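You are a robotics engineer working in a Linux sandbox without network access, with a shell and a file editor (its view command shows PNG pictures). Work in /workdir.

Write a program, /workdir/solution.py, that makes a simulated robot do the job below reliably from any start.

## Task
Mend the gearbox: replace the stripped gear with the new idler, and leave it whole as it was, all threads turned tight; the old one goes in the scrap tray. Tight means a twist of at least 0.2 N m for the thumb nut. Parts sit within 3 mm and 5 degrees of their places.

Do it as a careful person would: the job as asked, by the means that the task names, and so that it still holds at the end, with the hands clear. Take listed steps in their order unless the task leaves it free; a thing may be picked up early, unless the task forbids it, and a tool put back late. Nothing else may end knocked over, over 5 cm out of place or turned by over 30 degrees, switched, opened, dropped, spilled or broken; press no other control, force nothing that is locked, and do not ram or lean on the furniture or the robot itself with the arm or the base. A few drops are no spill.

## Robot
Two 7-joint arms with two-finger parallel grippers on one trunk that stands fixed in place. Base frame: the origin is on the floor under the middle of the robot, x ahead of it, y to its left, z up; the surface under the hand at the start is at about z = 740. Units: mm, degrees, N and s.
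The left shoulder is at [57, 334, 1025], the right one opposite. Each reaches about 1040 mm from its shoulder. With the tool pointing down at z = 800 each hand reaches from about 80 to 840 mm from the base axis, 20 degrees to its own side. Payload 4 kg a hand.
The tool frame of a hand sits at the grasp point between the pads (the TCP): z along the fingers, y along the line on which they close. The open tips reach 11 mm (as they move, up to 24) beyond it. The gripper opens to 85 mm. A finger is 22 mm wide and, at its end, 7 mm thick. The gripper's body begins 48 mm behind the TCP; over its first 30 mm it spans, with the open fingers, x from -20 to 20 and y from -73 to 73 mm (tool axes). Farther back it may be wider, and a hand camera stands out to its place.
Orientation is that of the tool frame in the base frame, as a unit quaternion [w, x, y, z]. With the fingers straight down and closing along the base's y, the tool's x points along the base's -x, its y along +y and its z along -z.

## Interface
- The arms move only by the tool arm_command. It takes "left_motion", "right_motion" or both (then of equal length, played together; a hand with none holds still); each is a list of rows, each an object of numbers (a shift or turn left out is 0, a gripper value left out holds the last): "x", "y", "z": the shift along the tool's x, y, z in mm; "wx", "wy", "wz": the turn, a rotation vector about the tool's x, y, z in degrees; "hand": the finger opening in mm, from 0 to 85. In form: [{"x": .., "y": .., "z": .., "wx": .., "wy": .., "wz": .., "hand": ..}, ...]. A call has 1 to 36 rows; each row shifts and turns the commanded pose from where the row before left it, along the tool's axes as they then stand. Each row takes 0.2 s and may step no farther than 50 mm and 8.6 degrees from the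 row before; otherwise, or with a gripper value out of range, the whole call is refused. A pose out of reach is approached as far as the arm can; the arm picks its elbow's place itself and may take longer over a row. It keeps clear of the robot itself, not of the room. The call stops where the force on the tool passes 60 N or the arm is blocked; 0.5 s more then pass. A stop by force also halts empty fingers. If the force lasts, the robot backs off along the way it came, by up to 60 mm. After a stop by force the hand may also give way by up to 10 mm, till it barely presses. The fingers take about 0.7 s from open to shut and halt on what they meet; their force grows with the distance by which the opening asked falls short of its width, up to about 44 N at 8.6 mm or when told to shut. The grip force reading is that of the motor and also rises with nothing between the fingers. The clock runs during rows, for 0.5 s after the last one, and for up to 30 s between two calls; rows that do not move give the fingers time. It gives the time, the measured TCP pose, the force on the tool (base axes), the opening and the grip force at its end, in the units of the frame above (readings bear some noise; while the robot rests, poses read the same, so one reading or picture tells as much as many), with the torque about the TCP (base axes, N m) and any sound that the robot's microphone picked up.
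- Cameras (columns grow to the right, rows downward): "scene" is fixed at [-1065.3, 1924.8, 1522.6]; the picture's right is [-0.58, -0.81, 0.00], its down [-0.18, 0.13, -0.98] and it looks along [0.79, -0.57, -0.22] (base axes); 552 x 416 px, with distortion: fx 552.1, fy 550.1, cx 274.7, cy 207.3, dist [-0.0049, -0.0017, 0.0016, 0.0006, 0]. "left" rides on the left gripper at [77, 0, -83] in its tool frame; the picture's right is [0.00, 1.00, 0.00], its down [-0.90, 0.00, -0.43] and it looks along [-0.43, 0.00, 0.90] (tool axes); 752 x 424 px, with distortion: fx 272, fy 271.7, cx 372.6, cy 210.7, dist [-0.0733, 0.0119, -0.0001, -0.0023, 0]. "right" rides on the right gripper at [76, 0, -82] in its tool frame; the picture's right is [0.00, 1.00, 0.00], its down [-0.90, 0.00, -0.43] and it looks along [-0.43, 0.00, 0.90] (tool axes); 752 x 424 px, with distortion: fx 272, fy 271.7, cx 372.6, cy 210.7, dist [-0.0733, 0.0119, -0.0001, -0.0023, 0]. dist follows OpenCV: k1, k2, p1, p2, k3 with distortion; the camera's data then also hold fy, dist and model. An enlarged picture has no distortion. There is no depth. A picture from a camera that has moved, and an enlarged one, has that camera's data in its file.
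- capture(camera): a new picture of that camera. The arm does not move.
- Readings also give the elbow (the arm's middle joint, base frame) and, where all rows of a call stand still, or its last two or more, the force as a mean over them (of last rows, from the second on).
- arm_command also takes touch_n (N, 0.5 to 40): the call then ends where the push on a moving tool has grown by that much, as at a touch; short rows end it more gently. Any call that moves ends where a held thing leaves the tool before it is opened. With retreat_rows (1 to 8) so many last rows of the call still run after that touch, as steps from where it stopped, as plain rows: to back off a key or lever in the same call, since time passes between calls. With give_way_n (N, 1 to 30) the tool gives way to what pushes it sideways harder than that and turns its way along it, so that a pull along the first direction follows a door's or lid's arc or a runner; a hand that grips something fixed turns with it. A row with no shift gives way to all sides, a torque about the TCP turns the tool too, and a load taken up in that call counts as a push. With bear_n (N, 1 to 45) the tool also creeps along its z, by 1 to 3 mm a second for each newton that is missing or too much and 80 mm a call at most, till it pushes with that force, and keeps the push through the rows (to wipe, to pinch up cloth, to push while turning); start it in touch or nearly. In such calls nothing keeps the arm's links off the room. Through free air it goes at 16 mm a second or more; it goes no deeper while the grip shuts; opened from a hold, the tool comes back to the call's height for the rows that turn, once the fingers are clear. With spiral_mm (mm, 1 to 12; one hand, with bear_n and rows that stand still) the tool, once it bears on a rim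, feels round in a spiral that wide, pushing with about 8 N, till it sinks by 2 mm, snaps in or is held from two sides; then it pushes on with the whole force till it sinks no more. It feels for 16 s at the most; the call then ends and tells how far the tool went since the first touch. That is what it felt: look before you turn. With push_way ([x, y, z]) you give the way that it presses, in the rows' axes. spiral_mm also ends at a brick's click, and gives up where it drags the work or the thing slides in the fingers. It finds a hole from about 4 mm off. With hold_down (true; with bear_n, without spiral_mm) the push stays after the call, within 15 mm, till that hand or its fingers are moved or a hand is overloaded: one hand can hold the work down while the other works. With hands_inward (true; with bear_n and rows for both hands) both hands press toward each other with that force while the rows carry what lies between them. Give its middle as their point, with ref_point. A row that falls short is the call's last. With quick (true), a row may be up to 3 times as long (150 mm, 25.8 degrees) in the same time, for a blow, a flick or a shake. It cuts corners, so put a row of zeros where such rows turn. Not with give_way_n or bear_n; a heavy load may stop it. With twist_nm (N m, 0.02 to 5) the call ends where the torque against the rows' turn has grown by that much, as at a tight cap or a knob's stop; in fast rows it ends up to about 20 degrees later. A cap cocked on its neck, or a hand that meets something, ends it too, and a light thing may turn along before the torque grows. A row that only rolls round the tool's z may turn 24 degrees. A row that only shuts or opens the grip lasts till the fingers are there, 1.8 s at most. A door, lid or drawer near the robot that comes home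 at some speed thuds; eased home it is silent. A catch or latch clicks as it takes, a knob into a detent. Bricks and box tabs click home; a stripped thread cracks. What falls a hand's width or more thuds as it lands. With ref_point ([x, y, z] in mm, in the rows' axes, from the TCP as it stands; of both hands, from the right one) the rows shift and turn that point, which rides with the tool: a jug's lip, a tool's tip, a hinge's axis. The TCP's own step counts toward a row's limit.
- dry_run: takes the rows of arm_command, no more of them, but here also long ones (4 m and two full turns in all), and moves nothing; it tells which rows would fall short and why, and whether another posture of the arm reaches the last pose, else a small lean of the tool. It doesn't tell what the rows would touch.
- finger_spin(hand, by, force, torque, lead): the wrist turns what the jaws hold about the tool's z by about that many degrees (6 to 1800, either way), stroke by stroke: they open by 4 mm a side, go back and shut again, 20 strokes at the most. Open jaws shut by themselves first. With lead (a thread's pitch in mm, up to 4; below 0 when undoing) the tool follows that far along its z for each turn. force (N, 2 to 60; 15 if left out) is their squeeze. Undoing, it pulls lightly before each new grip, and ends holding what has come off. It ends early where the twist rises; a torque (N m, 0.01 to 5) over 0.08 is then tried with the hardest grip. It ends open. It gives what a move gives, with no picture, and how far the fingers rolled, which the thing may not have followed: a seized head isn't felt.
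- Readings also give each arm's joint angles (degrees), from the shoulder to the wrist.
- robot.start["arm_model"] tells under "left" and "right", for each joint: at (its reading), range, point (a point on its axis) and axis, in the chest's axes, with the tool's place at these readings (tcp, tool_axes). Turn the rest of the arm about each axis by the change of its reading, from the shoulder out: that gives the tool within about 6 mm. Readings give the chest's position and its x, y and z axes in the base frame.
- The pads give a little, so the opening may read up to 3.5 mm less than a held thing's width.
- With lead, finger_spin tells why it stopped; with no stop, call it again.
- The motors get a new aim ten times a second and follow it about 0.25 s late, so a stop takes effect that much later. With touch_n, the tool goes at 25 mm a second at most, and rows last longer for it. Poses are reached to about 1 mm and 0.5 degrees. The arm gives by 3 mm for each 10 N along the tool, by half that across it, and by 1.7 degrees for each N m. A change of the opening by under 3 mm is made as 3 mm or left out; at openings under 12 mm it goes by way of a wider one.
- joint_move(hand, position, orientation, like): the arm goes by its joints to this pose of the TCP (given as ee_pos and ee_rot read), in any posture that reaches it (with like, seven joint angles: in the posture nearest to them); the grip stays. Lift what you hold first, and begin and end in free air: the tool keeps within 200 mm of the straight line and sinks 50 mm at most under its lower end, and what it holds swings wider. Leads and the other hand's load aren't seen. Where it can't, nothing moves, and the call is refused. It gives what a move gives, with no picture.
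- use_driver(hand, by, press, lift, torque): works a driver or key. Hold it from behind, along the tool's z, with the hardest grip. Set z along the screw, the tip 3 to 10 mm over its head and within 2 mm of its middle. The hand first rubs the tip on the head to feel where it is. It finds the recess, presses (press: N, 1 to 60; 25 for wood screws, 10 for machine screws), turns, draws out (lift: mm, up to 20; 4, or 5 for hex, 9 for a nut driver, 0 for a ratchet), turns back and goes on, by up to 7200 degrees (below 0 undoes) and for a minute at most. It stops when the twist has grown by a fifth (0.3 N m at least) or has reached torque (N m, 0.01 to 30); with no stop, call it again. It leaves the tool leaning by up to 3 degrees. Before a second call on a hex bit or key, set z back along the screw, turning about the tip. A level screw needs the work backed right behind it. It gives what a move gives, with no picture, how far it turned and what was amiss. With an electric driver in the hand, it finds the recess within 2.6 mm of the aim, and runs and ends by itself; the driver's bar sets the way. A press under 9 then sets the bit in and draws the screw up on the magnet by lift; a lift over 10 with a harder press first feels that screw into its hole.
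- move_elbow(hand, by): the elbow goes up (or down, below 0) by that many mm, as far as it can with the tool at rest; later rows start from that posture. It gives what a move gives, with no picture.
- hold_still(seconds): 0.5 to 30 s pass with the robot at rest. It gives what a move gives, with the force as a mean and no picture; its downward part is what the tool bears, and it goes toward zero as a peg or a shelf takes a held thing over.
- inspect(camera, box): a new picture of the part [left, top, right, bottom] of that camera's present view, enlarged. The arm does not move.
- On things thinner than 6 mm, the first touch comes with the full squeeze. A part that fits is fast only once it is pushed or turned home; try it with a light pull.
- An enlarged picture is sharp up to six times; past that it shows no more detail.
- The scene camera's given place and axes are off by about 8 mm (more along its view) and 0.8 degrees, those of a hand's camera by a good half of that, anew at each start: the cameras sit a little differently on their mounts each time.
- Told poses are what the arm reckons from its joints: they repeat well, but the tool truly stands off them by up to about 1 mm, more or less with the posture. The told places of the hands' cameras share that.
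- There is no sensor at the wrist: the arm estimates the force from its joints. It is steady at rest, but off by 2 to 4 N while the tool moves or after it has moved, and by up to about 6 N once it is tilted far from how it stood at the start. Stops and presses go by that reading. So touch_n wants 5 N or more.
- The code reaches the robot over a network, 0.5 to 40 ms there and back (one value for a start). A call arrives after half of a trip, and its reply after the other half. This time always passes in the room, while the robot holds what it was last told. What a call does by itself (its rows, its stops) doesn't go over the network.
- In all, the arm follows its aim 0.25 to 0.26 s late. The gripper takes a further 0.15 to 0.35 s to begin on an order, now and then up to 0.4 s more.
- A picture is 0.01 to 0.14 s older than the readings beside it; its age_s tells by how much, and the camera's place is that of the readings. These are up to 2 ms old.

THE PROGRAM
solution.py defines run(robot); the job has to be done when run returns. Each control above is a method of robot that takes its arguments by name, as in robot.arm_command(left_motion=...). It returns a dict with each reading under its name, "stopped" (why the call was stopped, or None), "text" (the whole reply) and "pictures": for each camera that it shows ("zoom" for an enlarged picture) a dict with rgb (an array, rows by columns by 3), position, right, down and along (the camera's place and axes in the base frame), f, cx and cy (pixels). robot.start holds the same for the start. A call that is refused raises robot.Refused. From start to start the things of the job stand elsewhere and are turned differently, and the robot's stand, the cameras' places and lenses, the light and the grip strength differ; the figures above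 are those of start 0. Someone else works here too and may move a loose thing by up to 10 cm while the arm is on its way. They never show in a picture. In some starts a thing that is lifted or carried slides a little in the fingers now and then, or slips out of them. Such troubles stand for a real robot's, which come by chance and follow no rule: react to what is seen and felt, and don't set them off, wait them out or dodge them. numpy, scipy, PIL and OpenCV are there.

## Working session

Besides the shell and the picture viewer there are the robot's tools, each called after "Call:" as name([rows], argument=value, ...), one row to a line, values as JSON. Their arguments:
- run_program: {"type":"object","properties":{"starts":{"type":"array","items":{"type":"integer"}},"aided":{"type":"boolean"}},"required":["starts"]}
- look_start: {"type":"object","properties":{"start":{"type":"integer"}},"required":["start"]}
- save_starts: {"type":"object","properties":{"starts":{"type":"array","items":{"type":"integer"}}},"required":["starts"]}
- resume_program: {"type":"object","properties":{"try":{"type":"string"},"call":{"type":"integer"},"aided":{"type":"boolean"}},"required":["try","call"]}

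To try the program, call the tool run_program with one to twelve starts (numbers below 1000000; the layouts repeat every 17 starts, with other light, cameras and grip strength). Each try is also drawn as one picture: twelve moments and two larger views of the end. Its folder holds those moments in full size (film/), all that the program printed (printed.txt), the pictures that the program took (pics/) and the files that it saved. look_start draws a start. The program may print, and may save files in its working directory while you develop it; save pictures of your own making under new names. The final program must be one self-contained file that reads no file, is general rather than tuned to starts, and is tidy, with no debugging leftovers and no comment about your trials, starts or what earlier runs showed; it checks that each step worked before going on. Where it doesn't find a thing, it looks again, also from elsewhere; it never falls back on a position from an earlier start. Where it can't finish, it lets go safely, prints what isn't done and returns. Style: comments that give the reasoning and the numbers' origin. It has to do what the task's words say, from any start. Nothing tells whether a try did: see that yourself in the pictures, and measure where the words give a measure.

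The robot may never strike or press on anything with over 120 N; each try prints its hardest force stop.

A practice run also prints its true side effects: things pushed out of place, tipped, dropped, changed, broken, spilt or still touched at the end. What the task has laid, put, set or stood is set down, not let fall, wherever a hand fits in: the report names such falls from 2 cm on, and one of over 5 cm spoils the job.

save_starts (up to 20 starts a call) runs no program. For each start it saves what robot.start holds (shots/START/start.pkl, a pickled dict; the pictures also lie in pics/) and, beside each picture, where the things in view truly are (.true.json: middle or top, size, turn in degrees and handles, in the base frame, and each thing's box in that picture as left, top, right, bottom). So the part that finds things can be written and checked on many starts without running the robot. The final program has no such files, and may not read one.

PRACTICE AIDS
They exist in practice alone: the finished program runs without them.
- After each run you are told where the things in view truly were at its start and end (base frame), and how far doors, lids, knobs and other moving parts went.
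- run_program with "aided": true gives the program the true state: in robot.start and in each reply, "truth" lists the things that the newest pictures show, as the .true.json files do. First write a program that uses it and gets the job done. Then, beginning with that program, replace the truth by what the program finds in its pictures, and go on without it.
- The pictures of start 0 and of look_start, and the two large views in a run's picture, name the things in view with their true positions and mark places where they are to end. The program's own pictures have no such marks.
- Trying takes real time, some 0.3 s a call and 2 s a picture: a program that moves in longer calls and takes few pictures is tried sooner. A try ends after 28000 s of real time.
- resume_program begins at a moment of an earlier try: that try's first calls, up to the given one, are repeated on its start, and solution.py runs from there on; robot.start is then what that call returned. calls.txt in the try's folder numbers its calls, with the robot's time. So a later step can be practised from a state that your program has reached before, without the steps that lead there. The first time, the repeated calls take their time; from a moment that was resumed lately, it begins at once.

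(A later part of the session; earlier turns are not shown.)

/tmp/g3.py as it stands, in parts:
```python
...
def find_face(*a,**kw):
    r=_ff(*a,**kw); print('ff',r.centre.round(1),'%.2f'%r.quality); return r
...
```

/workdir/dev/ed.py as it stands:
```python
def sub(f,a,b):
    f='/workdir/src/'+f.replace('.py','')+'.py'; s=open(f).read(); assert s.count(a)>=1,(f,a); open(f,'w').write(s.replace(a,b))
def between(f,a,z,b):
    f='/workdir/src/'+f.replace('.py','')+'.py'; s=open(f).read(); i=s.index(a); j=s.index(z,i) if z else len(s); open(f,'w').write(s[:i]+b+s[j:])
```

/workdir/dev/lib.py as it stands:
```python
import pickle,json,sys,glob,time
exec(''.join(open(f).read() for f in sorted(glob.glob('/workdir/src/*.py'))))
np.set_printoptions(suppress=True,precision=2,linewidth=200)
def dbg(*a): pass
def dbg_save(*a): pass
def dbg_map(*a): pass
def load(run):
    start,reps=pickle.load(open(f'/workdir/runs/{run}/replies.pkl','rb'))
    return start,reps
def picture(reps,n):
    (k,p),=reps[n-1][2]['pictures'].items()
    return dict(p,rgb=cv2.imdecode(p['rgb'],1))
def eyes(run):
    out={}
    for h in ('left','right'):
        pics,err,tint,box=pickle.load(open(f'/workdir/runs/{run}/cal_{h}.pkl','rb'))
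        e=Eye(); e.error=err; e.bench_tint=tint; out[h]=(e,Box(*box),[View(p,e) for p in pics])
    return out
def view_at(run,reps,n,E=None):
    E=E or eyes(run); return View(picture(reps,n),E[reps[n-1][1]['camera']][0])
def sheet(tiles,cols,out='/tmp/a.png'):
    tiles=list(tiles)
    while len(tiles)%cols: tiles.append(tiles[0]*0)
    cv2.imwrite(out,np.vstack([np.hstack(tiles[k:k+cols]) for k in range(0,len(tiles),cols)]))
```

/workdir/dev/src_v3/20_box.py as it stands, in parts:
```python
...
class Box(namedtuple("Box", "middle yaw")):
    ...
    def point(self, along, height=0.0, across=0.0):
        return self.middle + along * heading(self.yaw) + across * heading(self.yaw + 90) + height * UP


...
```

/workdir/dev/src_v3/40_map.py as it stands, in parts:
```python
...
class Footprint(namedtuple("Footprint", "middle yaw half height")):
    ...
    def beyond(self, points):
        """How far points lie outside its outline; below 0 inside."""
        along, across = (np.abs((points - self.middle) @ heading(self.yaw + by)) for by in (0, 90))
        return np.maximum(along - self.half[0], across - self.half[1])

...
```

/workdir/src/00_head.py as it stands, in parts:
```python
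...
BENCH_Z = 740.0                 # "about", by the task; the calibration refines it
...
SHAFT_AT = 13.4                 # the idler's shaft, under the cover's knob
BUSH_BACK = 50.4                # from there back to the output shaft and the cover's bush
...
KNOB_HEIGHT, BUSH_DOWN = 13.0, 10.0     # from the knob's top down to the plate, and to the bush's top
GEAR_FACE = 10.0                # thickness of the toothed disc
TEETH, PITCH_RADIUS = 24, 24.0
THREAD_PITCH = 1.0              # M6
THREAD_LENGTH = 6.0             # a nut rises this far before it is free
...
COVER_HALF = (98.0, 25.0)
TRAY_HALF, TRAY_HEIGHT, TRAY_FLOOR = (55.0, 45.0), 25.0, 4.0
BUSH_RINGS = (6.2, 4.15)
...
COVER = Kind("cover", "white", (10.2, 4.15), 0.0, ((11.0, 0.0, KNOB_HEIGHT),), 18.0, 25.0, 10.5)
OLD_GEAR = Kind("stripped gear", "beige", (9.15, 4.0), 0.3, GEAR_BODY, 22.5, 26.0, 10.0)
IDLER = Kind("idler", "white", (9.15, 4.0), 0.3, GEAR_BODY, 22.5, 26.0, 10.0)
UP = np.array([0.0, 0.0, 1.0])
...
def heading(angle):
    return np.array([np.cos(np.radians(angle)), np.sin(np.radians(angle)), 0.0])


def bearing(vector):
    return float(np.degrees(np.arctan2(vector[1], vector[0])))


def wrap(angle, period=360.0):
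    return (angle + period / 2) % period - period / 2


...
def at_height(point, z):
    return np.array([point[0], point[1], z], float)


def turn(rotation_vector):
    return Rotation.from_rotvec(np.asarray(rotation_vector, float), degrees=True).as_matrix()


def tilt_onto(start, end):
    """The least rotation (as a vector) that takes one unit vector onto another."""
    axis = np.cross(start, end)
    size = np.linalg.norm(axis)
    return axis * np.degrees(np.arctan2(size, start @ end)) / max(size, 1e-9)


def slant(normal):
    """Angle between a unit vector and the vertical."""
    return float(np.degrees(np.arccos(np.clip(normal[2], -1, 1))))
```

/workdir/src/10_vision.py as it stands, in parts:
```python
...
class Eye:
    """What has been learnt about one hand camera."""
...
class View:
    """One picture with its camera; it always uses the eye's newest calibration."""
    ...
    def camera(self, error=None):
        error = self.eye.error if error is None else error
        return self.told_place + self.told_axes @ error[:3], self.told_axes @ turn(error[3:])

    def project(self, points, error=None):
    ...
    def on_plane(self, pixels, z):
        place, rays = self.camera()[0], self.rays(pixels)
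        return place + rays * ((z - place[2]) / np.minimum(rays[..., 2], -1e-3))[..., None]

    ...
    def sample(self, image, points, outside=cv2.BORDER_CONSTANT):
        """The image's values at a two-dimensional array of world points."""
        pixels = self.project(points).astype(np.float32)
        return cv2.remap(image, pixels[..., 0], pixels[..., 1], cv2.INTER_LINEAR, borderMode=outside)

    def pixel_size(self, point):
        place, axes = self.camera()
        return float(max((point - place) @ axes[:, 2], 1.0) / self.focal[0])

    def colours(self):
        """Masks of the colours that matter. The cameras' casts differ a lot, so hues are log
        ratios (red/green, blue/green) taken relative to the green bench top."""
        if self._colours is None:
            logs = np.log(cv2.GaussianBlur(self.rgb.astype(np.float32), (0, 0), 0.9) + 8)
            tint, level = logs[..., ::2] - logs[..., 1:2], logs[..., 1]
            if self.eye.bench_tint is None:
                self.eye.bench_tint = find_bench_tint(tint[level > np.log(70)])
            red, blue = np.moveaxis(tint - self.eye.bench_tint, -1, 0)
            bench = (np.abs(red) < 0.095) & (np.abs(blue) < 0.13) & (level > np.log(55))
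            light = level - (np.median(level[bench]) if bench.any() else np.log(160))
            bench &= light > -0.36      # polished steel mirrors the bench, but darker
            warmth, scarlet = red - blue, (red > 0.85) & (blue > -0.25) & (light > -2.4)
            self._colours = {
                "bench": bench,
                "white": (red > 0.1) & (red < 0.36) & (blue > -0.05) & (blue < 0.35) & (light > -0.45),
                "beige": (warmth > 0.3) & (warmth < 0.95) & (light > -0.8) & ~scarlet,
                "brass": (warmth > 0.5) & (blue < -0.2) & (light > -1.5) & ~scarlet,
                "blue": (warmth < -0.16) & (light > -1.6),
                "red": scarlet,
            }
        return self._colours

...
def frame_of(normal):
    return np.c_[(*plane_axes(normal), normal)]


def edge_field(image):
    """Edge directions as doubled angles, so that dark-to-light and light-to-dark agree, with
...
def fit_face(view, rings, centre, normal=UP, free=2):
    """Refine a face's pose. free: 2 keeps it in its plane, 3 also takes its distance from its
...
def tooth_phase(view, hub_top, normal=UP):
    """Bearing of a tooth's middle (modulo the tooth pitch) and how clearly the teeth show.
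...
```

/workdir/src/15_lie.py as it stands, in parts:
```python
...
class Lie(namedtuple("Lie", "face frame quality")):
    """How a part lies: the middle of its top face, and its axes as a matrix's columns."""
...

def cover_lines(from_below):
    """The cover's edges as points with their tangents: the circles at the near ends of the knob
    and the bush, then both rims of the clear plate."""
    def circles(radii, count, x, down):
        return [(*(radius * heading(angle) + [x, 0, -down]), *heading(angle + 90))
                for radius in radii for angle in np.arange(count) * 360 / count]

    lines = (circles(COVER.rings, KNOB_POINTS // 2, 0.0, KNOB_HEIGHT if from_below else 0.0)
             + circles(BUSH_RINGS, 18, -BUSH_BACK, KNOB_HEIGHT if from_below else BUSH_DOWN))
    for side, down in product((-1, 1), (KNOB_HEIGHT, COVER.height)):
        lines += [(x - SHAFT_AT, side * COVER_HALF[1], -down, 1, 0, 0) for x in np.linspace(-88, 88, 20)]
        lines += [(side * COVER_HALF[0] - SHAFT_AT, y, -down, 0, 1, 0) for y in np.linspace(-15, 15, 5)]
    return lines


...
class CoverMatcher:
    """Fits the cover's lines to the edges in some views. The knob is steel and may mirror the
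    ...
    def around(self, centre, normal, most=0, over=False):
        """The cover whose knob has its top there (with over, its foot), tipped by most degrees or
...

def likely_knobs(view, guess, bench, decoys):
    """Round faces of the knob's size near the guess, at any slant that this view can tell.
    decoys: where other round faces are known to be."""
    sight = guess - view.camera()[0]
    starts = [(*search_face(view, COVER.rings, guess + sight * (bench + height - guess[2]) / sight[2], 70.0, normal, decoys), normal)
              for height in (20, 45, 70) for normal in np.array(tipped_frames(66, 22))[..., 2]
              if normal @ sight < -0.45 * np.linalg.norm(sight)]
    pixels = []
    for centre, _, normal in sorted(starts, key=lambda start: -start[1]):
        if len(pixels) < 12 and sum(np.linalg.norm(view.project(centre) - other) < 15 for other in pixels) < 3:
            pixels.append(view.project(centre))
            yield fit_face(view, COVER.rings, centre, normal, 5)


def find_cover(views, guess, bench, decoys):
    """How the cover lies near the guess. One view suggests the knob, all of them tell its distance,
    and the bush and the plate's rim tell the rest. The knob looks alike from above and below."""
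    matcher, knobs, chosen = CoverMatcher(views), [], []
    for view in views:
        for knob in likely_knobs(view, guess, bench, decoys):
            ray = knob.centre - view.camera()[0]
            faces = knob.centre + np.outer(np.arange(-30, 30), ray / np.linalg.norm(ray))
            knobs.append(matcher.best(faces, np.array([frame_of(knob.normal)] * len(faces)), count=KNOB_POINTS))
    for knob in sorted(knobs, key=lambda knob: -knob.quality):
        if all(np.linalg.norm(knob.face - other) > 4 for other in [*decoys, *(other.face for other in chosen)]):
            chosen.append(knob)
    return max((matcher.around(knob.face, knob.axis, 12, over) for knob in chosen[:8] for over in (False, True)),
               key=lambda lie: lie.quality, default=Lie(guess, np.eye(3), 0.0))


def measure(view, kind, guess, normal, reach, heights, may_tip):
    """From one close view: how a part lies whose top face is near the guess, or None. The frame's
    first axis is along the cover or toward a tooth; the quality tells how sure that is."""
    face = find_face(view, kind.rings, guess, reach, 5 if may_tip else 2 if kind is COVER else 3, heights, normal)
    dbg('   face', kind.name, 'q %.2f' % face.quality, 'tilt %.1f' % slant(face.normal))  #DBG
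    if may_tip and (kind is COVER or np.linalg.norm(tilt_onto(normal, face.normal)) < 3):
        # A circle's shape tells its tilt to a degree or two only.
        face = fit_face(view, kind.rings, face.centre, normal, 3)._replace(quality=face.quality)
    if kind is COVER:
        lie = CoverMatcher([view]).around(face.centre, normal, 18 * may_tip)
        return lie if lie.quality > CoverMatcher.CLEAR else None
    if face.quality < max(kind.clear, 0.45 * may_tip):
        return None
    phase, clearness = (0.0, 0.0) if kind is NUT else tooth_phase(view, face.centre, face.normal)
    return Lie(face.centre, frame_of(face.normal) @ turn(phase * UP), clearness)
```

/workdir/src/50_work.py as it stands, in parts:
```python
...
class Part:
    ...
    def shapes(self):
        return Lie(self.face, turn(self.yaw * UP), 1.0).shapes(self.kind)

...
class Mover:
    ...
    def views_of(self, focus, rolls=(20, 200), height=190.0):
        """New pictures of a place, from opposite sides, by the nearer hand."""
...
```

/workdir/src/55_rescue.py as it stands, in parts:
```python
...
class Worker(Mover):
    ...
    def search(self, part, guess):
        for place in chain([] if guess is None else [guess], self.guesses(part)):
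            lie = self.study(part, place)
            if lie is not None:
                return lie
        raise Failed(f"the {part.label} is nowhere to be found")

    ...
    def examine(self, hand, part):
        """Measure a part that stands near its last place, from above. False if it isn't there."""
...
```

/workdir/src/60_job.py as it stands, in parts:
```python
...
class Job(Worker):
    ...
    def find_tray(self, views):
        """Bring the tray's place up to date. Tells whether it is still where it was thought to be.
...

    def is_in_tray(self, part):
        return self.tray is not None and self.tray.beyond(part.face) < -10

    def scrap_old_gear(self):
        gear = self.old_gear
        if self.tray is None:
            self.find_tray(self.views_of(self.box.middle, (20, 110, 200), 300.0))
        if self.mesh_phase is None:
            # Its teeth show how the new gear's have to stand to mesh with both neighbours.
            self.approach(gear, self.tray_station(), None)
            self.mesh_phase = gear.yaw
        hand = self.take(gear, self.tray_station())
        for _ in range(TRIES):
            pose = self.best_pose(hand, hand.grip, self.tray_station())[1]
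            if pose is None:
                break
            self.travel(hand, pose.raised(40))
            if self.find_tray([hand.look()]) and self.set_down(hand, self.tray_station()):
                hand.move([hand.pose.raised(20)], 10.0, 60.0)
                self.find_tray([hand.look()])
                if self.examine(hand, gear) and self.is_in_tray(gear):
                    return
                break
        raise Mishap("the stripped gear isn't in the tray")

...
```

```bash
cd /workdir; grep -B2 "examine idler" runs/0[12]*/log.txt | grep "examine idler\|pic call" | sed 's/array//g; s/  */ /g; s/runs.//; s/.log.txt//' | paste - - | cut -c1-170 | awk '{print}' | head -30
```

```text
012_start0- 367 pic call 148 inspect	012_start0: 367 examine idler [674.44 266.88 764.54] [2.44 2.88 1.47] q 0.77
012_start16- 359 pic call 144 inspect	012_start16: 359 examine idler [771.51 53.51 763.49] [3.51 1.51 0.72] q 0.72
012_start16- 375 pic call 154 inspect	012_start16: 375 examine idler [766.95 123.96 763.46] [-1.95 0.49 0.69] q 0.73
012_start2- 368 pic call 183 inspect	012_start2: 368 examine idler [544.3 7.96 763.95] [ 0.3 -0.04 0.84] q 0.75
013_start1- 338 pic call 130 inspect	013_start1: 338 examine idler [721.74 111.45 764.64] [-2.26 3.45 2.21] q 0.40
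013_start1- 350 pic call 136 inspect	013_start1: 350 examine idler [722.2 111.45 763.94] [-1.8 3.45 1.5 ] q 0.40
013_start1- 371 pic call 144 inspect	013_start1: 371 examine idler [722.17 111.39 764.4 ] [0.67 8.39 1.97] q 0.50
013_start1- 372 pic call 146 inspect	013_start1: 372 examine idler [722.17 111.36 764.62] [-1.17 -0.15 2.19] q 0.47
013_start10- 339 pic call 129 inspect	013_start10: 339 examine idler [765.14 289.63 764.97] [1.14 1.63 2.16] q 0.70
013_start15- 350 pic call 132 inspect	013_start15: 350 examine idler [675.08 44.41 763.29] [3.08 0.41 0.66] q 0.70
013_start3- 360 pic call 135 inspect	013_start3: 360 examine idler [584.05 131.44 764.69] [ 0.05 -0.56 1.69] q 0.47
013_start7- 340 pic call 132 inspect	013_start7: 340 examine idler [ 540.85 -157.63 763.95] [ 0.85 -1.63 1.91] q 0.76
013_start8- 348 pic call 138 inspect	013_start8: 348 examine idler [837.26 10.47 765.18] [1.26 2.47 2.18] q 0.91
013_start8- 366 pic call 148 inspect	013_start8: 366 examine idler [491.34 -32.01 764.23] [-0.52 -0.39 1.23] q 0.89
013_start9- 354 pic call 137 inspect	013_start9: 354 examine idler [740.22 27.63 763.63] [ 4.22 -0.37 1.02] q 0.69
014_start11- 336 pic call 131 inspect	014_start11: 336 examine idler [658.84 142.81 764.02] [2.84 2.81 1.13] q 0.52
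014_start12- 350 pic call 133 inspect	014_start12: 350 examine idler [538.86 31.55 765. ] [-1.14 -0.45 1.73] q 0.85
014_start13- 340 pic call 142 inspect	014_start13: 340 examine idler [541.76 124.55 763.69] [1.76 4.55 1.33] q 0.74
014_start14- 351 pic call 135 inspect	014_start14: 351 examine idler [630.38 196.07 763.75] [2.38 0.07 1.69] q 0.79
014_start17- 352 pic call 132 inspect	014_start17: 352 examine idler [674.11 267.16 764.62] [2.11 3.16 1.86] q 0.74
014_start19- 369 pic call 173 inspect	014_start19: 369 examine idler [544.85 8.95 763.61] [0.85 0.95 1.26] q 0.78
014_start20- 359 pic call 133 inspect	014_start20: 359 examine idler [582.49 130.51 764.27] [-1.51 2.51 1.4 ] q 0.80
014_start22- 330 pic call 129 inspect	014_start22: 330 examine idler [723.34 -49.68 764.29] [-0.66 -1.68 1.38] q 0.69
014_start4- 358 pic call 133 inspect	014_start4: 358 examine idler [597.78 110.1 763.61] [1.78 2.1 0.94] q 0.74
014_start6- 347 pic call 133 inspect	014_start6: 347 examine idler [537.05 93.05 764.02] [1.05 1.05 1.02] q 0.76
021_start1- 357 pic call 136 inspect	021_start1: 357 examine idler [722.02 111.39 764.27] [-1.98 3.39 1.65] q 0.42
021_start18- 362 pic call 138 inspect	021_start18: 362 examine idler [722.97 110.07 764.5 ] [ 2.97 -1.93 1.5 ] q 0.85
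021_start19- 422 pic call 191 inspect	021_start19: 422 examine idler [544.73 8.61 764.55] [0.73 0.61 1.75] q 0.77
021_start20- 385 pic call 138 inspect	021_start20: 385 examine idler [583.01 131.1 764.69] [-0.99 3.1 1.83] q 0.78
021_start21- 379 pic call 138 inspect	021_start21: 379 examine idler [597.56 110.94 763.69] [ 1.56 -1.06 1.09] q 0.76
```

```bash
cd /workdir; cat > /tmp/t1.py <<'E'
exec(open('/workdir/dev/lib.py').read())
T=[]
for run,n,p in (('021_start1',136,[722.02,111.39,764.27]),('013_start3',135,[584.05,131.44,764.69]),('014_start11',131,[658.84,142.81,764.02]),('021_start18',138,[722.97,110.07,764.5])):
    start,reps=load(run); v=view_at(run,reps,n); p=np.array(p)
    c=v.project(p-12*UP).astype(int); r=150
    y0=np.clip(c[1]-r,0,v.rgb.shape[0]-2*r); x0=np.clip(c[0]-r,0,v.rgb.shape[1]-2*r)
    T.append(v.rgb[y0:y0+2*r,x0:x0+2*r,::-1])
    for dz in (0,-0.75,-1.5,-2.5):
        q=v.on_plane(v.project(p),p[2]+dz); print(run,dz,np.round(tooth_phase(v,q),2),end=' | ')
    print()
sheet(T,4)
E
python3 /tmp/t1.py
```

```text
021_start1 0 [4.98 0.78] | 021_start1 -0.75 [4.98 0.77] | 021_start1 -1.5 [4.98 0.77] | 021_start1 -2.5 [4.98 0.76] | 
013_start3 0 [1.25 0.81] | 013_start3 -0.75 [1.26 0.8 ] | 013_start3 -1.5 [1.26 0.8 ] | 013_start3 -2.5 [1.26 0.79] | 
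014_start11 0 [-0.65  0.81] | 014_start11 -0.75 [-0.65  0.81] | 014_start11 -1.5 [-0.64  0.8 ] | 014_start11 -2.5 [-0.64  0.8 ] | 
021_start18 0 [4.64 0.83] | 021_start18 -0.75 [4.64 0.82] | 021_start18 -1.5 [4.64 0.82] | 021_start18 -2.5 [4.64 0.81] | 
```

View /tmp/a.png

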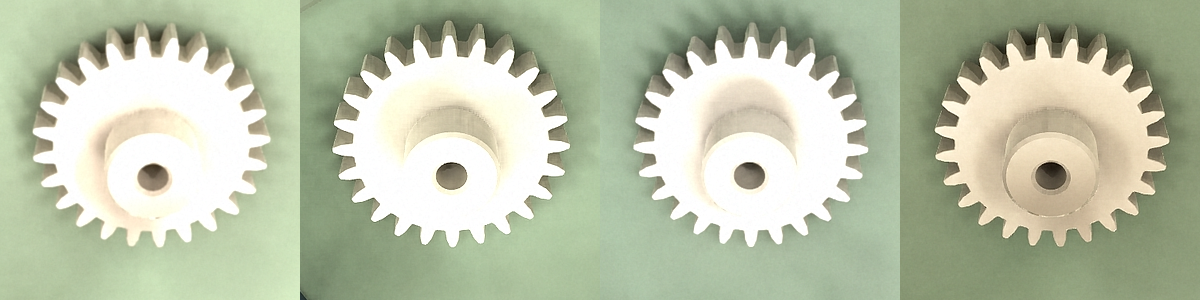

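```bash
cd /workdir; cat > /tmp/t2.py <<'E'
exec(open('/workdir/dev/lib.py').read())
import re,os
rows=[]
seen=set()
for f in sorted(glob.glob('/workdir/shots/*/start.pkl')):
    s=pickle.load(open(f,'rb')); n=int(f.split('/')[-2])
    L=[]
    for h in ('left','right'):
        v=View(s['pictures'][h],Eye()); b=v.colours()['bench']; L.append(int(np.median(v.rgb[...,1][b])) if b.any() else 0)
    rows.append((max(L),n,L))
print([(n,L) for _,n,L in sorted(rows)])
for run,n,p in (('021_start1',136,[722.02,111.39,764.27]),('013_start3',135,[584.05,131.44,764.69]),('014_start11',131,[658.84,142.81,764.02])):
    start,reps=load(run); v=view_at(run,reps,n); p=np.array(p); base=v.rgb.copy()
    for what,g in (('hover',1.0),('hover',1.08),('hover',1.16),('hover',1.25)):
        v.rgb=np.clip(base*g,0,255).astype(np.uint8)
        f=find_face(v,IDLER.rings,p+[3,2,-1.5],16,3,(0.0,5.0)); print(run,what,g,(f.centre-p).round(1),'%.2f'%f.quality,np.round(tooth_phase(v,f.centre),2))
    k=None
    for l in open(f'/workdir/runs/{run}/log.txt'):
        m=re.search(r'pic call (\d+)',l)
        if m: last=int(m[1])
        if 'grip idler' in l: k=last; break
    v=view_at(run,reps,k); base=v.rgb.copy(); r=reps[k-1][2]; h=reps[k-1][1]['camera']
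    guess=np.array(r[h+'_ee_pos'])-[0,0,14.]
    for g in (1.0,1.08,1.16,1.25):
        v.rgb=np.clip(base*g,0,255).astype(np.uint8)
        f=find_face(v,IDLER.rings,guess,9,5,(0.0,-5.0,4.0,-10.0)); print(run,'hand',g,(f.centre-guess).round(1),'tilt %.1f'%slant(f.normal),'%.2f'%f.quality)
E
python3 /tmp/t2.py
```

```text
[(111, [139, 133]), (9, [133, 141]), (107, [130, 143]), (0, [144, 144]), (13, [120, 146]), (12, [142, 147]), (118, [148, 135]), (7, [150, 147]), (106, [152, 136]), (105, [137, 153]), (100, [154, 126]), (104, [139, 154]), (114, [154, 146]), (14, [155, 153]), (101, [154, 156]), (113, [156, 149]), (116, [142, 157]), (18, [140, 158]), (8, [159, 130]), (3, [161, 156]), (4, [149, 161]), (16, [162, 152]), (103, [164, 160]), (15, [165, 130]), (112, [151, 165]), (115, [148, 166]), (102, [132, 168]), (5, [139, 169]), (6, [173, 170]), (109, [174, 129]), (11, [176, 172]), (10, [181, 140]), (110, [184, 160]), (117, [198, 155]), (1, [199, 170]), (2, [154, 206]), (108, [155, 219])]
021_start1 hover 1.0 [ 0.  -0.  -0.1] 0.41 [4.98 0.78]
021_start1 hover 1.08 [ 3.4 -0.2 -5.4] 0.30 [4.9  0.55]
021_start1 hover 1.16 [ 3.5 -0.2 -5.5] 0.26 [4.84 0.51]
021_start1 hover 1.25 [  7.4 -11.2   4.9] 0.28 [-4.1   0.09]Traceback (most recent call last):
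  File "/tmp/t2.py", line 23, in <module>
    guess=np.array(r[h+'_ee_pos'])-[0,0,14.]
                   ~^^^^^^^^^^^^^
KeyError: 'left_ee_pos'
```

```bash
cd /workdir; python3 - <<'E'
exec(open('dev/ed.py').read())
sub('10_vision','''"beige": (warmth > 0.3) & (warmth < 0.95) & (light > -0.8) & ~scarlet,''','''"beige": (warmth > 0.3) & (warmth < 0.95) & (light > -0.8) & (red < 0.45),''')
between('60_job','    def is_in_tray','        if self.mesh_phase is None','''    def scrap_old_gear(self):
        gear = self.old_gear
        if gear.astray:
            # If it has slipped into the tray, any way up will do.
            body = np.vstack(self.search(gear, None).shapes(OLD_GEAR))
            self.find_tray(self.views_of(body.mean(0)) + self.views_of(self.box.middle, (20,), 300.0))
            if self.tray.beyond(body).max() < 0 and body[:, 2].min() < BENCH_Z + TRAY_FLOOR + 5:
                return
        if self.tray is None:
            self.find_tray(self.views_of(self.box.middle, (20, 110, 200), 300.0))
''')
sub('60_job','''                if self.examine(hand, gear) and self.is_in_tray(gear):
                    return
                break
''','''                if self.examine(hand, gear) and self.tray.beyond(gear.face) < -10:
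                    return
                gear.astray = True
                break
''')
E
cat > /tmp/t3.py <<'E'
exec(open('/workdir/dev/lib.py').read())
import re
T=[]
def last_pic(run,key):
    for l in open(f'/workdir/runs/{run}/log.txt'):
        m=re.search(r'pic call (\d+)',l)
        if m: last=int(m[1])
        if key in l: return last,l
for run,key in (('021_start18','examine idler'),('021_start18','examine stripped'),('021_start5','examine stripped')):
    n,l=last_pic(run,key); p=np.array([float(x) for x in re.findall(r'-?\d+\.?\d*',l.split('examine')[1])[:3]])
    start,reps=load(run); E=eyes(run); v=view_at(run,reps,n,E); b=E[reps[n-1][1]['camera']][1].middle[2]
    p=v.on_plane(v.project(p),b+22.5+(27 if 'strip' in key else 0)); ph,_=tooth_phase(v,p)
    a,r=np.meshgrid(np.arange(-7.5,352.5,0.1)+ph,np.arange(28,19,-0.04))
    pts=p-12.5*UP+r[...,None]*np.stack([np.cos(np.radians(a)),np.sin(np.radians(a)),0*a],-1)
    im=v.sample(v.rgb,pts); m=np.median(im.reshape(len(im),24,150,3),1).astype(np.uint8)
    m=cv2.resize(m,None,fx=2,fy=2)
    for rr in range(20,28): y=int((28-rr)/0.04*2); cv2.line(m,(0,y),(20,y),(255,0,0)); cv2.putText(m,str(rr),(22,y+4),0,0.4,(255,0,0))
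    for aa in range(-7,8): x=int((aa+7.5)*20); cv2.line(m,(x,0),(x,8 if aa%5 else 16),(255,0,0))
    T.append(m[...,::-1])
    x,y=np.mgrid[-30:30:450j,-30:30:450j]; T.append(v.sample(v.rgb,p-12.5*UP+np.dstack([x,y,0*x]))[...,::-1])
cv2.imwrite('/tmp/a.png',np.hstack(T[:4]))
E
python3 /tmp/t3.py
```

```text
(no output)
```

View /tmp/a.png

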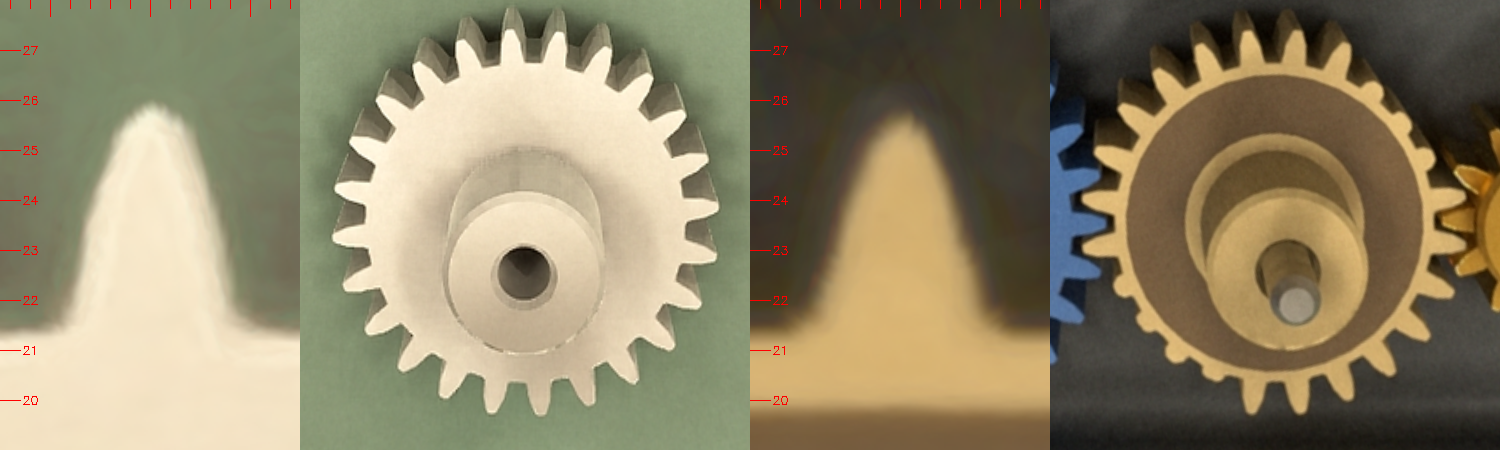

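```bash
cd /workdir; cp -r src dev/src_v4; python3 - <<'E'
exec(open('dev/ed.py').read())
between('15_lie','def cover_lines','def likely_knobs','''# ---------------------------------------------------------------------------- cover and gears by their edges
def circles(radii, count, x, down):
    """Points round level circles, each with its tangent."""
    return [(*(radius * heading(angle) + [x, 0, -down]), *heading(angle + 90))
            for radius in radii for angle in np.arange(count) * 360 / count]


def cover_lines(from_below):
    """The circles at the near ends of the knob and the bush, then both rims of the clear plate."""
    lines = (circles(COVER.rings, KNOB_POINTS // 2, 0.0, KNOB_HEIGHT if from_below else 0.0)
             + circles(BUSH_RINGS, 18, -BUSH_BACK, KNOB_HEIGHT if from_below else BUSH_DOWN))
    for side, down in product((-1, 1), (KNOB_HEIGHT, COVER.height)):
        lines += [(x - SHAFT_AT, side * COVER_HALF[1], -down, 1, 0, 0) for x in np.linspace(-88, 88, 20)]
        lines += [(side * COVER_HALF[0] - SHAFT_AT, y, -down, 0, 1, 0) for y in np.linspace(-15, 15, 5)]
    return lines


def gear_lines():
    """The circles on the hub, then each tooth's flanks and the root beside it."""
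    down = IDLER.height - GEAR_FACE
    tooth = [((x, side * y, -down), heading(-side * slope)) for x, y, slope in TOOTH_FLANK for side in (-1, 1)]
    tooth += [(ROOT_RADIUS * heading(angle) - down * UP, heading(angle + 90)) for angle in (6.5, 8.5)]
    teeth = [np.reshape(tooth @ turn(k * 360 / TEETH * UP), (-1, 6)) for k in range(TEETH)]
    return np.vstack([circles(IDLER.rings, TEETH, 0.0, 0.0), *teeth])


KNOB_POINTS = 48
COVER_LINES = np.array([cover_lines(False), cover_lines(True)])
GEAR_LINES = np.array([gear_lines()] * 2)
CLEAR_FIT = 0.33                # a true fit gives 0.4 to 0.7, by the light


class Matcher:
    """Fits a part's lines, as seen from above and from below, to the edges in some views. A round
    face alone won't do here: the steel knob may mirror the very colour of the bench, and in
    bright light the idler's hub is white on white."""

    ROUGH, FINE = 2.2, 0.7      # pixels by which the edges are smeared

    def __init__(self, views, lines):
        self.views, self.lines = views, lines
        fields = [np.dstack(edge_field(cv2.GaussianBlur(view.rgb.astype(np.float32), (0, 0), 0.8))) for view in views]
        self.fields = {blur: [cv2.GaussianBlur(field, (0, 0), blur) for field in fields]
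                       for blur in (self.ROUGH, self.FINE)}

    def best(self, faces, frames, blur=ROUGH, count=None):
        """The best of these poses, by the first so many points. Foreshortened lines count for less."""
        scores, to_world = np.zeros(len(faces)), frames.transpose(0, 2, 1)
        for view, field in zip(self.views, self.fields[blur]):
            below = np.sum((view.camera()[0] - faces) * frames[..., 2], 1) < -KNOB_HEIGHT
            lines = self.lines[below.astype(int), :count]
            points = faces[:, None] + lines[..., :3] @ to_world
            pixels = view.project(points)
            u, v = np.moveaxis(view.project(points + lines[..., 3:] @ to_world) - pixels, -1, 0)
            cos, sin = np.moveaxis(cv2.remap(field, pixels.astype(np.float32), None, cv2.INTER_LINEAR), -1, 0)
            agreement = (cos * (u * u - v * v) - 2 * sin * u * v) / (np.hypot(u, v) + 1e-9)
            scores += agreement.mean(1) * view.pixel_size(faces[0]) / len(self.views)
        k = int(np.argmax(scores))
        return Lie(faces[k], frames[k], float(scores[k]))

    def refine(self, lie, turns):
        """By random steps that shrink. turns: the degrees about each axis that move the lines as
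        much as a millimetre does. Along the line of sight it takes longer steps, too."""
        random, sight = np.random.default_rng(0), lie.face - self.views[0].camera()[0]
        ways = np.vstack([np.eye(3), 3 * sight / np.linalg.norm(sight)])
        for size in 1.5 * 0.83 ** np.arange(16):
            steps = random.normal(size=(200, 7)) * size * (random.random((200, 7)) < 0.4)
            steps[0] = 0.0
            lie = self.best(lie.face + steps[:, :4] @ ways, lie.frame @ turn(steps[:, 4:] * turns),
                            self.ROUGH if size > 0.5 else self.FINE)
        return lie


def cover_around(matcher, centre, normal, most=0, over=False):
    """The cover whose knob has its top there (with over, its foot), tipped by most degrees or
    less from that normal. Rings and edges abound in the gearbox, so it counts only if its
    bush is seen to be brass."""
    frames = np.array([frame_of(normal) @ tip @ turn(spin * UP) @ turn([180.0 * over, 0, 0])
                       for tip in tipped_frames(most, 6) for spin in np.arange(0, 360, 2.0 if most else 0.5)])
    lie = matcher.refine(matcher.best(centre + over * KNOB_HEIGHT * frames[..., 2], frames), (4.0, 1.5, 1.0))
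    bush = np.array(circles([np.mean(BUSH_RINGS)], 18, -BUSH_BACK, BUSH_DOWN + 1))[None, :, :3]
    brass = max(view.sample(view.colours()["brass"].astype(np.float32), lie.face + bush @ lie.frame.T).mean()
                for view in matcher.views)
    return lie if brass > 0.5 else lie._replace(quality=0.0)


def gear_around(matcher, guess, normal, reach, heights):
    """The gear whose hub has its top within reach of the guess, or of places on the same line of sight."""
    sight, frame = guess - matcher.views[0].camera()[0], frame_of(normal)
    grid = np.mgrid[-reach:reach:0.8, -reach:reach:0.8].reshape(2, -1).T @ frame.T[:2]
    starts = [matcher.best(guess + sight * height / (sight @ normal) + grid, np.array([frame @ turn(phase * UP)] * len(grid)))
              for height in heights for phase in np.arange(0, 360 / TEETH, 2.5)]
    return matcher.refine(max(starts, key=lambda lie: lie.quality), (4.0, 4.0, 2.0))


''')
sub('15_lie','matcher, knobs, chosen = CoverMatcher(views), [], []','matcher, knobs, chosen = Matcher(views, COVER_LINES), [], []')
sub('15_lie','matcher.around(knob.face, knob.axis, 12, over)','cover_around(matcher, knob.face, knob.axis, 12, over)')
between('15_lie','def measure(',None,'''def measure(view, kind, guess, normal, reach, heights, may_tip):
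    """From one close view: how a part lies whose top face is near the guess, or None. The frame's
    first axis is along the cover or toward a tooth."""
    if kind in (OLD_GEAR, IDLER):
        lie = gear_around(Matcher([view], GEAR_LINES), guess, normal, reach, heights)
        return lie if lie.quality > CLEAR_FIT else None
    face = find_face(view, kind.rings, guess, reach, 5 if may_tip else 2 if kind is COVER else 3, heights, normal)
    dbg('   face', kind.name, 'q %.2f' % face.quality, 'tilt %.1f' % slant(face.normal))  #DBG
    if may_tip and (kind is COVER or np.linalg.norm(tilt_onto(normal, face.normal)) < 3):
        # A circle's shape tells its tilt to a degree or two only.
        face = fit_face(view, kind.rings, face.centre, normal, 3)._replace(quality=face.quality)
    if kind is COVER:
        lie = cover_around(Matcher([view], COVER_LINES), face.centre, normal, 18 * may_tip)
        return lie if lie.quality > CLEAR_FIT else None
    # Any bore fits half of the circles, and an upturned nut 0.65 of them.
    return Lie(face.centre, frame_of(face.normal), face.quality) if face.quality > 0.7 else None


''')
sub('55_rescue','CoverMatcher.CLEAR','CLEAR_FIT')
sub('00_head','TEETH, PITCH_RADIUS = 24, 24.0\n','''TEETH, PITCH_RADIUS, ROOT_RADIUS = 24, 24.0, 21.35
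TOOTH_FLANK = ((22.6, 1.4, 9.0), (24.5, 1.0, 20.0))     # radius, half thickness, slope
''')
E
cat > /tmp/t4.py <<'E'
exec(open('/workdir/dev/lib.py').read())
import re
from multiprocessing import Pool
cv2.setNumThreads(1)
def pose_at(reps,n,h):
    for name,kw,r in reps[:n][::-1]:
        if h+'_ee_pos' in r:
            w,x,y,z=r[h+'_ee_rot']; return np.array(r[h+'_ee_pos']),Rotation.from_quat([x,y,z,w]).as_matrix()
def job(run):
    out=[]
    try: start,reps=load(run); E=eyes(run)
    except Exception: return out
    done=set()
    for l in open(f'/workdir/runs/{run}/log.txt'):
        m=re.search(r'pic call (\d+)',l)
        if m: n=int(m[1])
        for key in ('examine idler','examine stripped','grip idler','seated? idler'):
            if key in l and key not in done and 'None' not in l:
                done.add(key); v=view_at(run,reps,n,E); h=reps[n-1][1]['camera']; box=E[h][1]
                if key=='grip idler':
                    p,R=pose_at(reps,n,h); guess=p-14*UP; reach,hs,free=9.,(0.,-5.,4.,-10.),5
                elif key=='seated? idler' or key=='examine stripped': guess=box.point(SHAFT_AT,49.5); reach,hs,free=16.,(0.,5.),3
                else:
                    guess=at_height([float(x) for x in re.findall(r'-?\d+\.?\d*',l.split('examine')[1])[:3]],box.middle[2]+22.5); reach,hs,free=16.,(0.,5.),3
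                f=find_face(v,IDLER.rings,guess,reach,free,hs); f=fit_face(v,IDLER.rings,f.centre,UP,3); ph=tooth_phase(v,f.centre)[0]
                s=f'{run:12} {key[:12]:12} ring {(f.centre-guess).round(1)} q{f.quality:.2f}'
                base=v.rgb.copy()
                for g in (1.0,1.3):
                    v.rgb=np.clip(base*g,0,255).astype(np.uint8); t=time.time()
                    lie=gear_around(Matcher([v],GEAR_LINES),guess+[2,-3,0],UP,reach,hs)
                    s+=f' | {(lie.face-f.centre).round(1)} t{slant(lie.axis):.1f} ph{wrap(bearing(lie.frame[:,0])-ph,15):.1f} q{lie.quality:.2f}'
                out.append((key,s+' %.1fs'%(time.time()-t)))
    return out
runs=[d.split('/')[-1] for p in sys.argv[1:] for d in sorted(glob.glob(f'/workdir/runs/{p}'))]
with Pool(2) as p: res=sum(p.map(job,runs),[])
for k,s in sorted(res): print(re.sub(' +',' ',s))
E
OMP_NUM_THREADS=1 python3 /tmp/t4.py '021_*' 013_start3 014_start11
```

```text
013_start3 examine idle ring [0. 0. 1.7] q0.47 | [ 0.2 0.3 -0.7] t1.1 ph-0.1 q0.74 | [ 0.3 0.4 -2.5] t1.7 ph0.0 q0.64 0.8s
014_start11 examine idle ring [-0. 0. 1.1] q0.51 | [-0.1 0.2 -0.4] t0.9 ph0.0 q0.76 | [ 0.2 0.2 -0.9] t0.8 ph0.3 q0.62 0.9s
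021_start1 examine idle ring [-0.1 0. 1.8] q0.42 | [ 0.3 0.1 -0.4] t1.3 ph0.0 q0.75 | [-0. 0.1 -0.5] t0.0 ph0.1 q0.57 0.8s
021_start18 examine idle ring [0. 0. 1.5] q0.86 | [ 0.2 0. -0.4] t0.7 ph0.1 q0.80 | [ 0.2 0. -0.4] t0.8 ph0.1 q0.79 0.8s
021_start19 examine idle ring [-0. 0. 1.8] q0.77 | [ 0. 0. -0.1] t1.4 ph0.0 q0.81 | [ 0. 0. -0.1] t1.4 ph0.0 q0.80 0.7s
021_start20 examine idle ring [0. 0. 1.8] q0.78 | [ 0.2 0. -0.3] t1.2 ph0.0 q0.81 | [ 0.2 0. -0.5] t1.2 ph0.0 q0.76 0.8s
021_start21 examine idle ring [ 0. -0. 1.1] q0.77 | [-0.1 -0. 0.1] t1.3 ph0.0 q0.83 | [-0.1 -0. 0.1] t1.3 ph-0.0 q0.83 0.8s
021_start23 examine idle ring [-0. -0. 0.8] q0.67 | [-0.3 0.1 0.6] t1.2 ph-0.1 q0.80 | [-0.5 -0. 0.8] t1.0 ph0.1 q0.68 0.7s
021_start5 examine idle ring [0. 0. 1.1] q0.54 | [ 0.1 -0. 0.1] t1.1 ph-0.0 q0.80 | [ 0.1 0. -0.1] t1.0 ph-0.0 q0.66 0.8s
021_start7 examine idle ring [ 0. -0. 1.1] q0.74 | [ 0.2 -0. -0.3] t1.2 ph0.1 q0.78 | [ 0.2 -0. -0.5] t1.1 ph0.0 q0.80 0.7s
013_start3 examine stri ring [-1.4 -0.4 2.8] q0.75 | [ 1.1 0.6 -2.1] t0.5 ph0.0 q0.65 | [ 1.1 0.6 -2.2] t0.4 ph-0.0 q0.65 0.8s
014_start11 examine stri ring [-1.8 -0.3 3.8] q0.69 | [ 1.4 0.5 -3.1] t0.7 ph-0.1 q0.67 | [ 1.3 0.5 -2.9] t0.7 ph-0.1 q0.67 0.8s
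021_start1 examine stri ring [-1.8 -0.4 3.8] q0.64 | [ 1.5 0.4 -3.3] t0.8 ph-0.1 q0.68 | [ 1.4 0.4 -3. ] t0.8 ph-0.2 q0.67 0.7s
021_start18 examine stri ring [-1. 0.4 3.4] q0.68 | [ 1.3 0.4 -3. ] t0.8 ph-0.0 q0.68 | [ 1.2 0.3 -2.8] t1.0 ph-0.0 q0.68 0.8s
021_start19 examine stri ring [-2. 0. 3.8] q0.58 | [ 1.5 0.4 -3.5] t0.5 ph-0.1 q0.65 | [ 1.6 0.4 -3.6] t0.6 ph-0.1 q0.66 0.7s
021_start20 examine stri ring [-1.1 0. 2.4] q0.76 | [ 0.7 0.3 -1.5] t0.8 ph-0.1 q0.66 | [ 0.7 0.3 -1.5] t0.8 ph-0.1 q0.67 0.8s
021_start21 examine stri ring [-0.5 -0.7 1.3] q0.81 | [ 0.4 0.1 -0.8] t0.9 ph0.0 q0.65 | [ 0.4 0.1 -0.8] t0.9 ph0.0 q0.65 0.8s
021_start23 examine stri ring [-1.7 -0.1 3.1] q0.67 | [ 1.3 0.4 -3.1] t0.5 ph-0.1 q0.67 | [ 1.2 0.4 -2.9] t0.6 ph-0.1 q0.68 0.8s
021_start5 examine stri ring [0.3 0.8 1. ] q0.68 | [-0.3 -0.1 0.6] t1.0 ph-0.1 q0.69 | [-0.3 -0.2 0.7] t1.1 ph-0.1 q0.68 0.8s
021_start7 examine stri ring [-0.5 0.7 2.1] q0.73 | [ 0.6 -0.1 -1.1] t1.0 ph-0.0 q0.64 | [ 0.8 -0.1 -1.4] t1.0 ph0.1 q0.65 0.7s
013_start3 grip idler ring [-0.7 0.2 1.6] q0.84 | [-0.2 0. 0. ] t0.7 ph0.1 q0.54 | [-0.3 0. 0.2] t0.9 ph0.1 q0.53 0.4s
014_start11 grip idler ring [0. 0.3 0.9] q0.78 | [-0.7 0.1 0.7] t1.3 ph-0.1 q0.56 | [-0.9 0.1 1. ] t1.1 ph0.3 q0.49 0.4s
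021_start1 grip idler ring [-0. 0.3 -0.3] q0.66 | [-0.7 -0. 0.7] t1.5 ph0.6 q0.54 | [-1. -0. 1.] t1.1 ph0.6 q0.44 0.4s
021_start18 grip idler ring [-1.5 0.5 1.5] q0.74 | [ 0. -0. -0.2] t0.5 ph0.4 q0.53 | [-0. -0. -0.1] t0.8 ph0.5 q0.52 0.4s
021_start19 grip idler ring [-0.7 0.7 0.6] q0.83 | [-0.4 0.1 0.4] t1.4 ph1.2 q0.50 | [-0.6 0.1 0.6] t1.4 ph1.2 q0.50 0.4s
021_start20 grip idler ring [-0.8 0.2 2. ] q0.75 | [-0.4 -0. 0.4] t1.2 ph0.1 q0.55 | [-0.5 -0. 0.5] t1.2 ph0.1 q0.54 0.4s
021_start21 grip idler ring [-0.9 0.4 0.3] q0.73 | [-0.7 -0.1 0.7] t1.7 ph0.5 q0.56 | [-0.9 -0.1 0.9] t1.7 ph0.5 q0.56 0.4s
021_start23 grip idler ring [ 0.1 0.2 -0.3] q0.76 | [-0.6 -0.1 0.6] t1.2 ph-0.2 q0.52 | [-0.9 -0.1 0.8] t1.1 ph-0.0 q0.49 0.4s
021_start5 grip idler ring [ 2. 1.2 -0.4] q0.77 | [-0.6 -0.1 0.5] t0.6 ph-0.2 q0.54 | [-0.7 -0.1 0.6] t0.6 ph-0.2 q0.53 0.4s
021_start7 grip idler ring [-0.6 0.4 -0. ] q0.85 | [-0.6 0.1 0.6] t1.4 ph-0.2 q0.53 | [-0.6 0.1 0.6] t1.4 ph-0.2 q0.53 0.4s
013_start3 seated? idle ring [-0. 0. 1.] q0.84 | [ 0.1 0. -0.4] t0.8 ph0.0 q0.75 | [ 0.2 -0. -0.6] t0.9 ph0.1 q0.73 0.8s
014_start11 seated? idle ring [-0.4 0.1 1.1] q0.78 | [ 0.1 -0. -0.3] t0.8 ph-0.0 q0.77 | [-0.1 0. -0.3] t0.6 ph-0.1 q0.72 0.8s
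021_start1 seated? idle ring [0.1 0.4 0.8] q0.79 | [-0.3 0. 0.2] t0.8 ph-0.0 q0.77 | [-0.5 -0. 0.3] t0.4 ph0.0 q0.72 0.7s
021_start18 seated? idle ring [-0.3 0.5 1.3] q0.79 | [ 0.2 0. -0.5] t0.6 ph-0.0 q0.74 | [ 0.3 0. -0.6] t0.6 ph-0.0 q0.72 0.8s
021_start19 seated? idle ring [-0.1 -0.1 1. ] q0.75 | [-0.2 0. 0.1] t0.9 ph0.1 q0.73 | [-0.1 0. -0. ] t0.8 ph0.1 q0.73 0.7s
021_start20 seated? idle ring [ 0. -0.1 1.1] q0.87 | [-0. -0. -0.1] t1.0 ph0.1 q0.75 | [-0.1 -0. -0.1] t1.0 ph0.1 q0.74 0.7s
021_start21 seated? idle ring [-0.1 0.3 0.7] q0.81 | [-0.2 -0. 0.1] t0.8 ph0.0 q0.78 | [-0.2 -0. 0.1] t0.7 ph-0.0 q0.77 0.8s
021_start23 seated? idle ring [-0.5 0.2 0.6] q0.80 | [-0.2 0. 0.1] t1.1 ph0.1 q0.76 | [-0.4 -0. 0.4] t0.9 ph-0.0 q0.74 0.8s
021_start5 seated? idle ring [-0.5 0.3 1.3] q0.74 | [-0.1 -0. -0.1] t0.7 ph-0.1 q0.78 | [-0.2 -0.1 0.1] t0.7 ph-0.1 q0.76 0.7s
021_start7 seated? idle ring [-0.2 0.5 1.1] q0.79 | [ 0.2 -0. -0.5] t0.7 ph-0.0 q0.75 | [ 0.1 -0. -0.4] t0.9 ph-0.1 q0.75 0.8s
```

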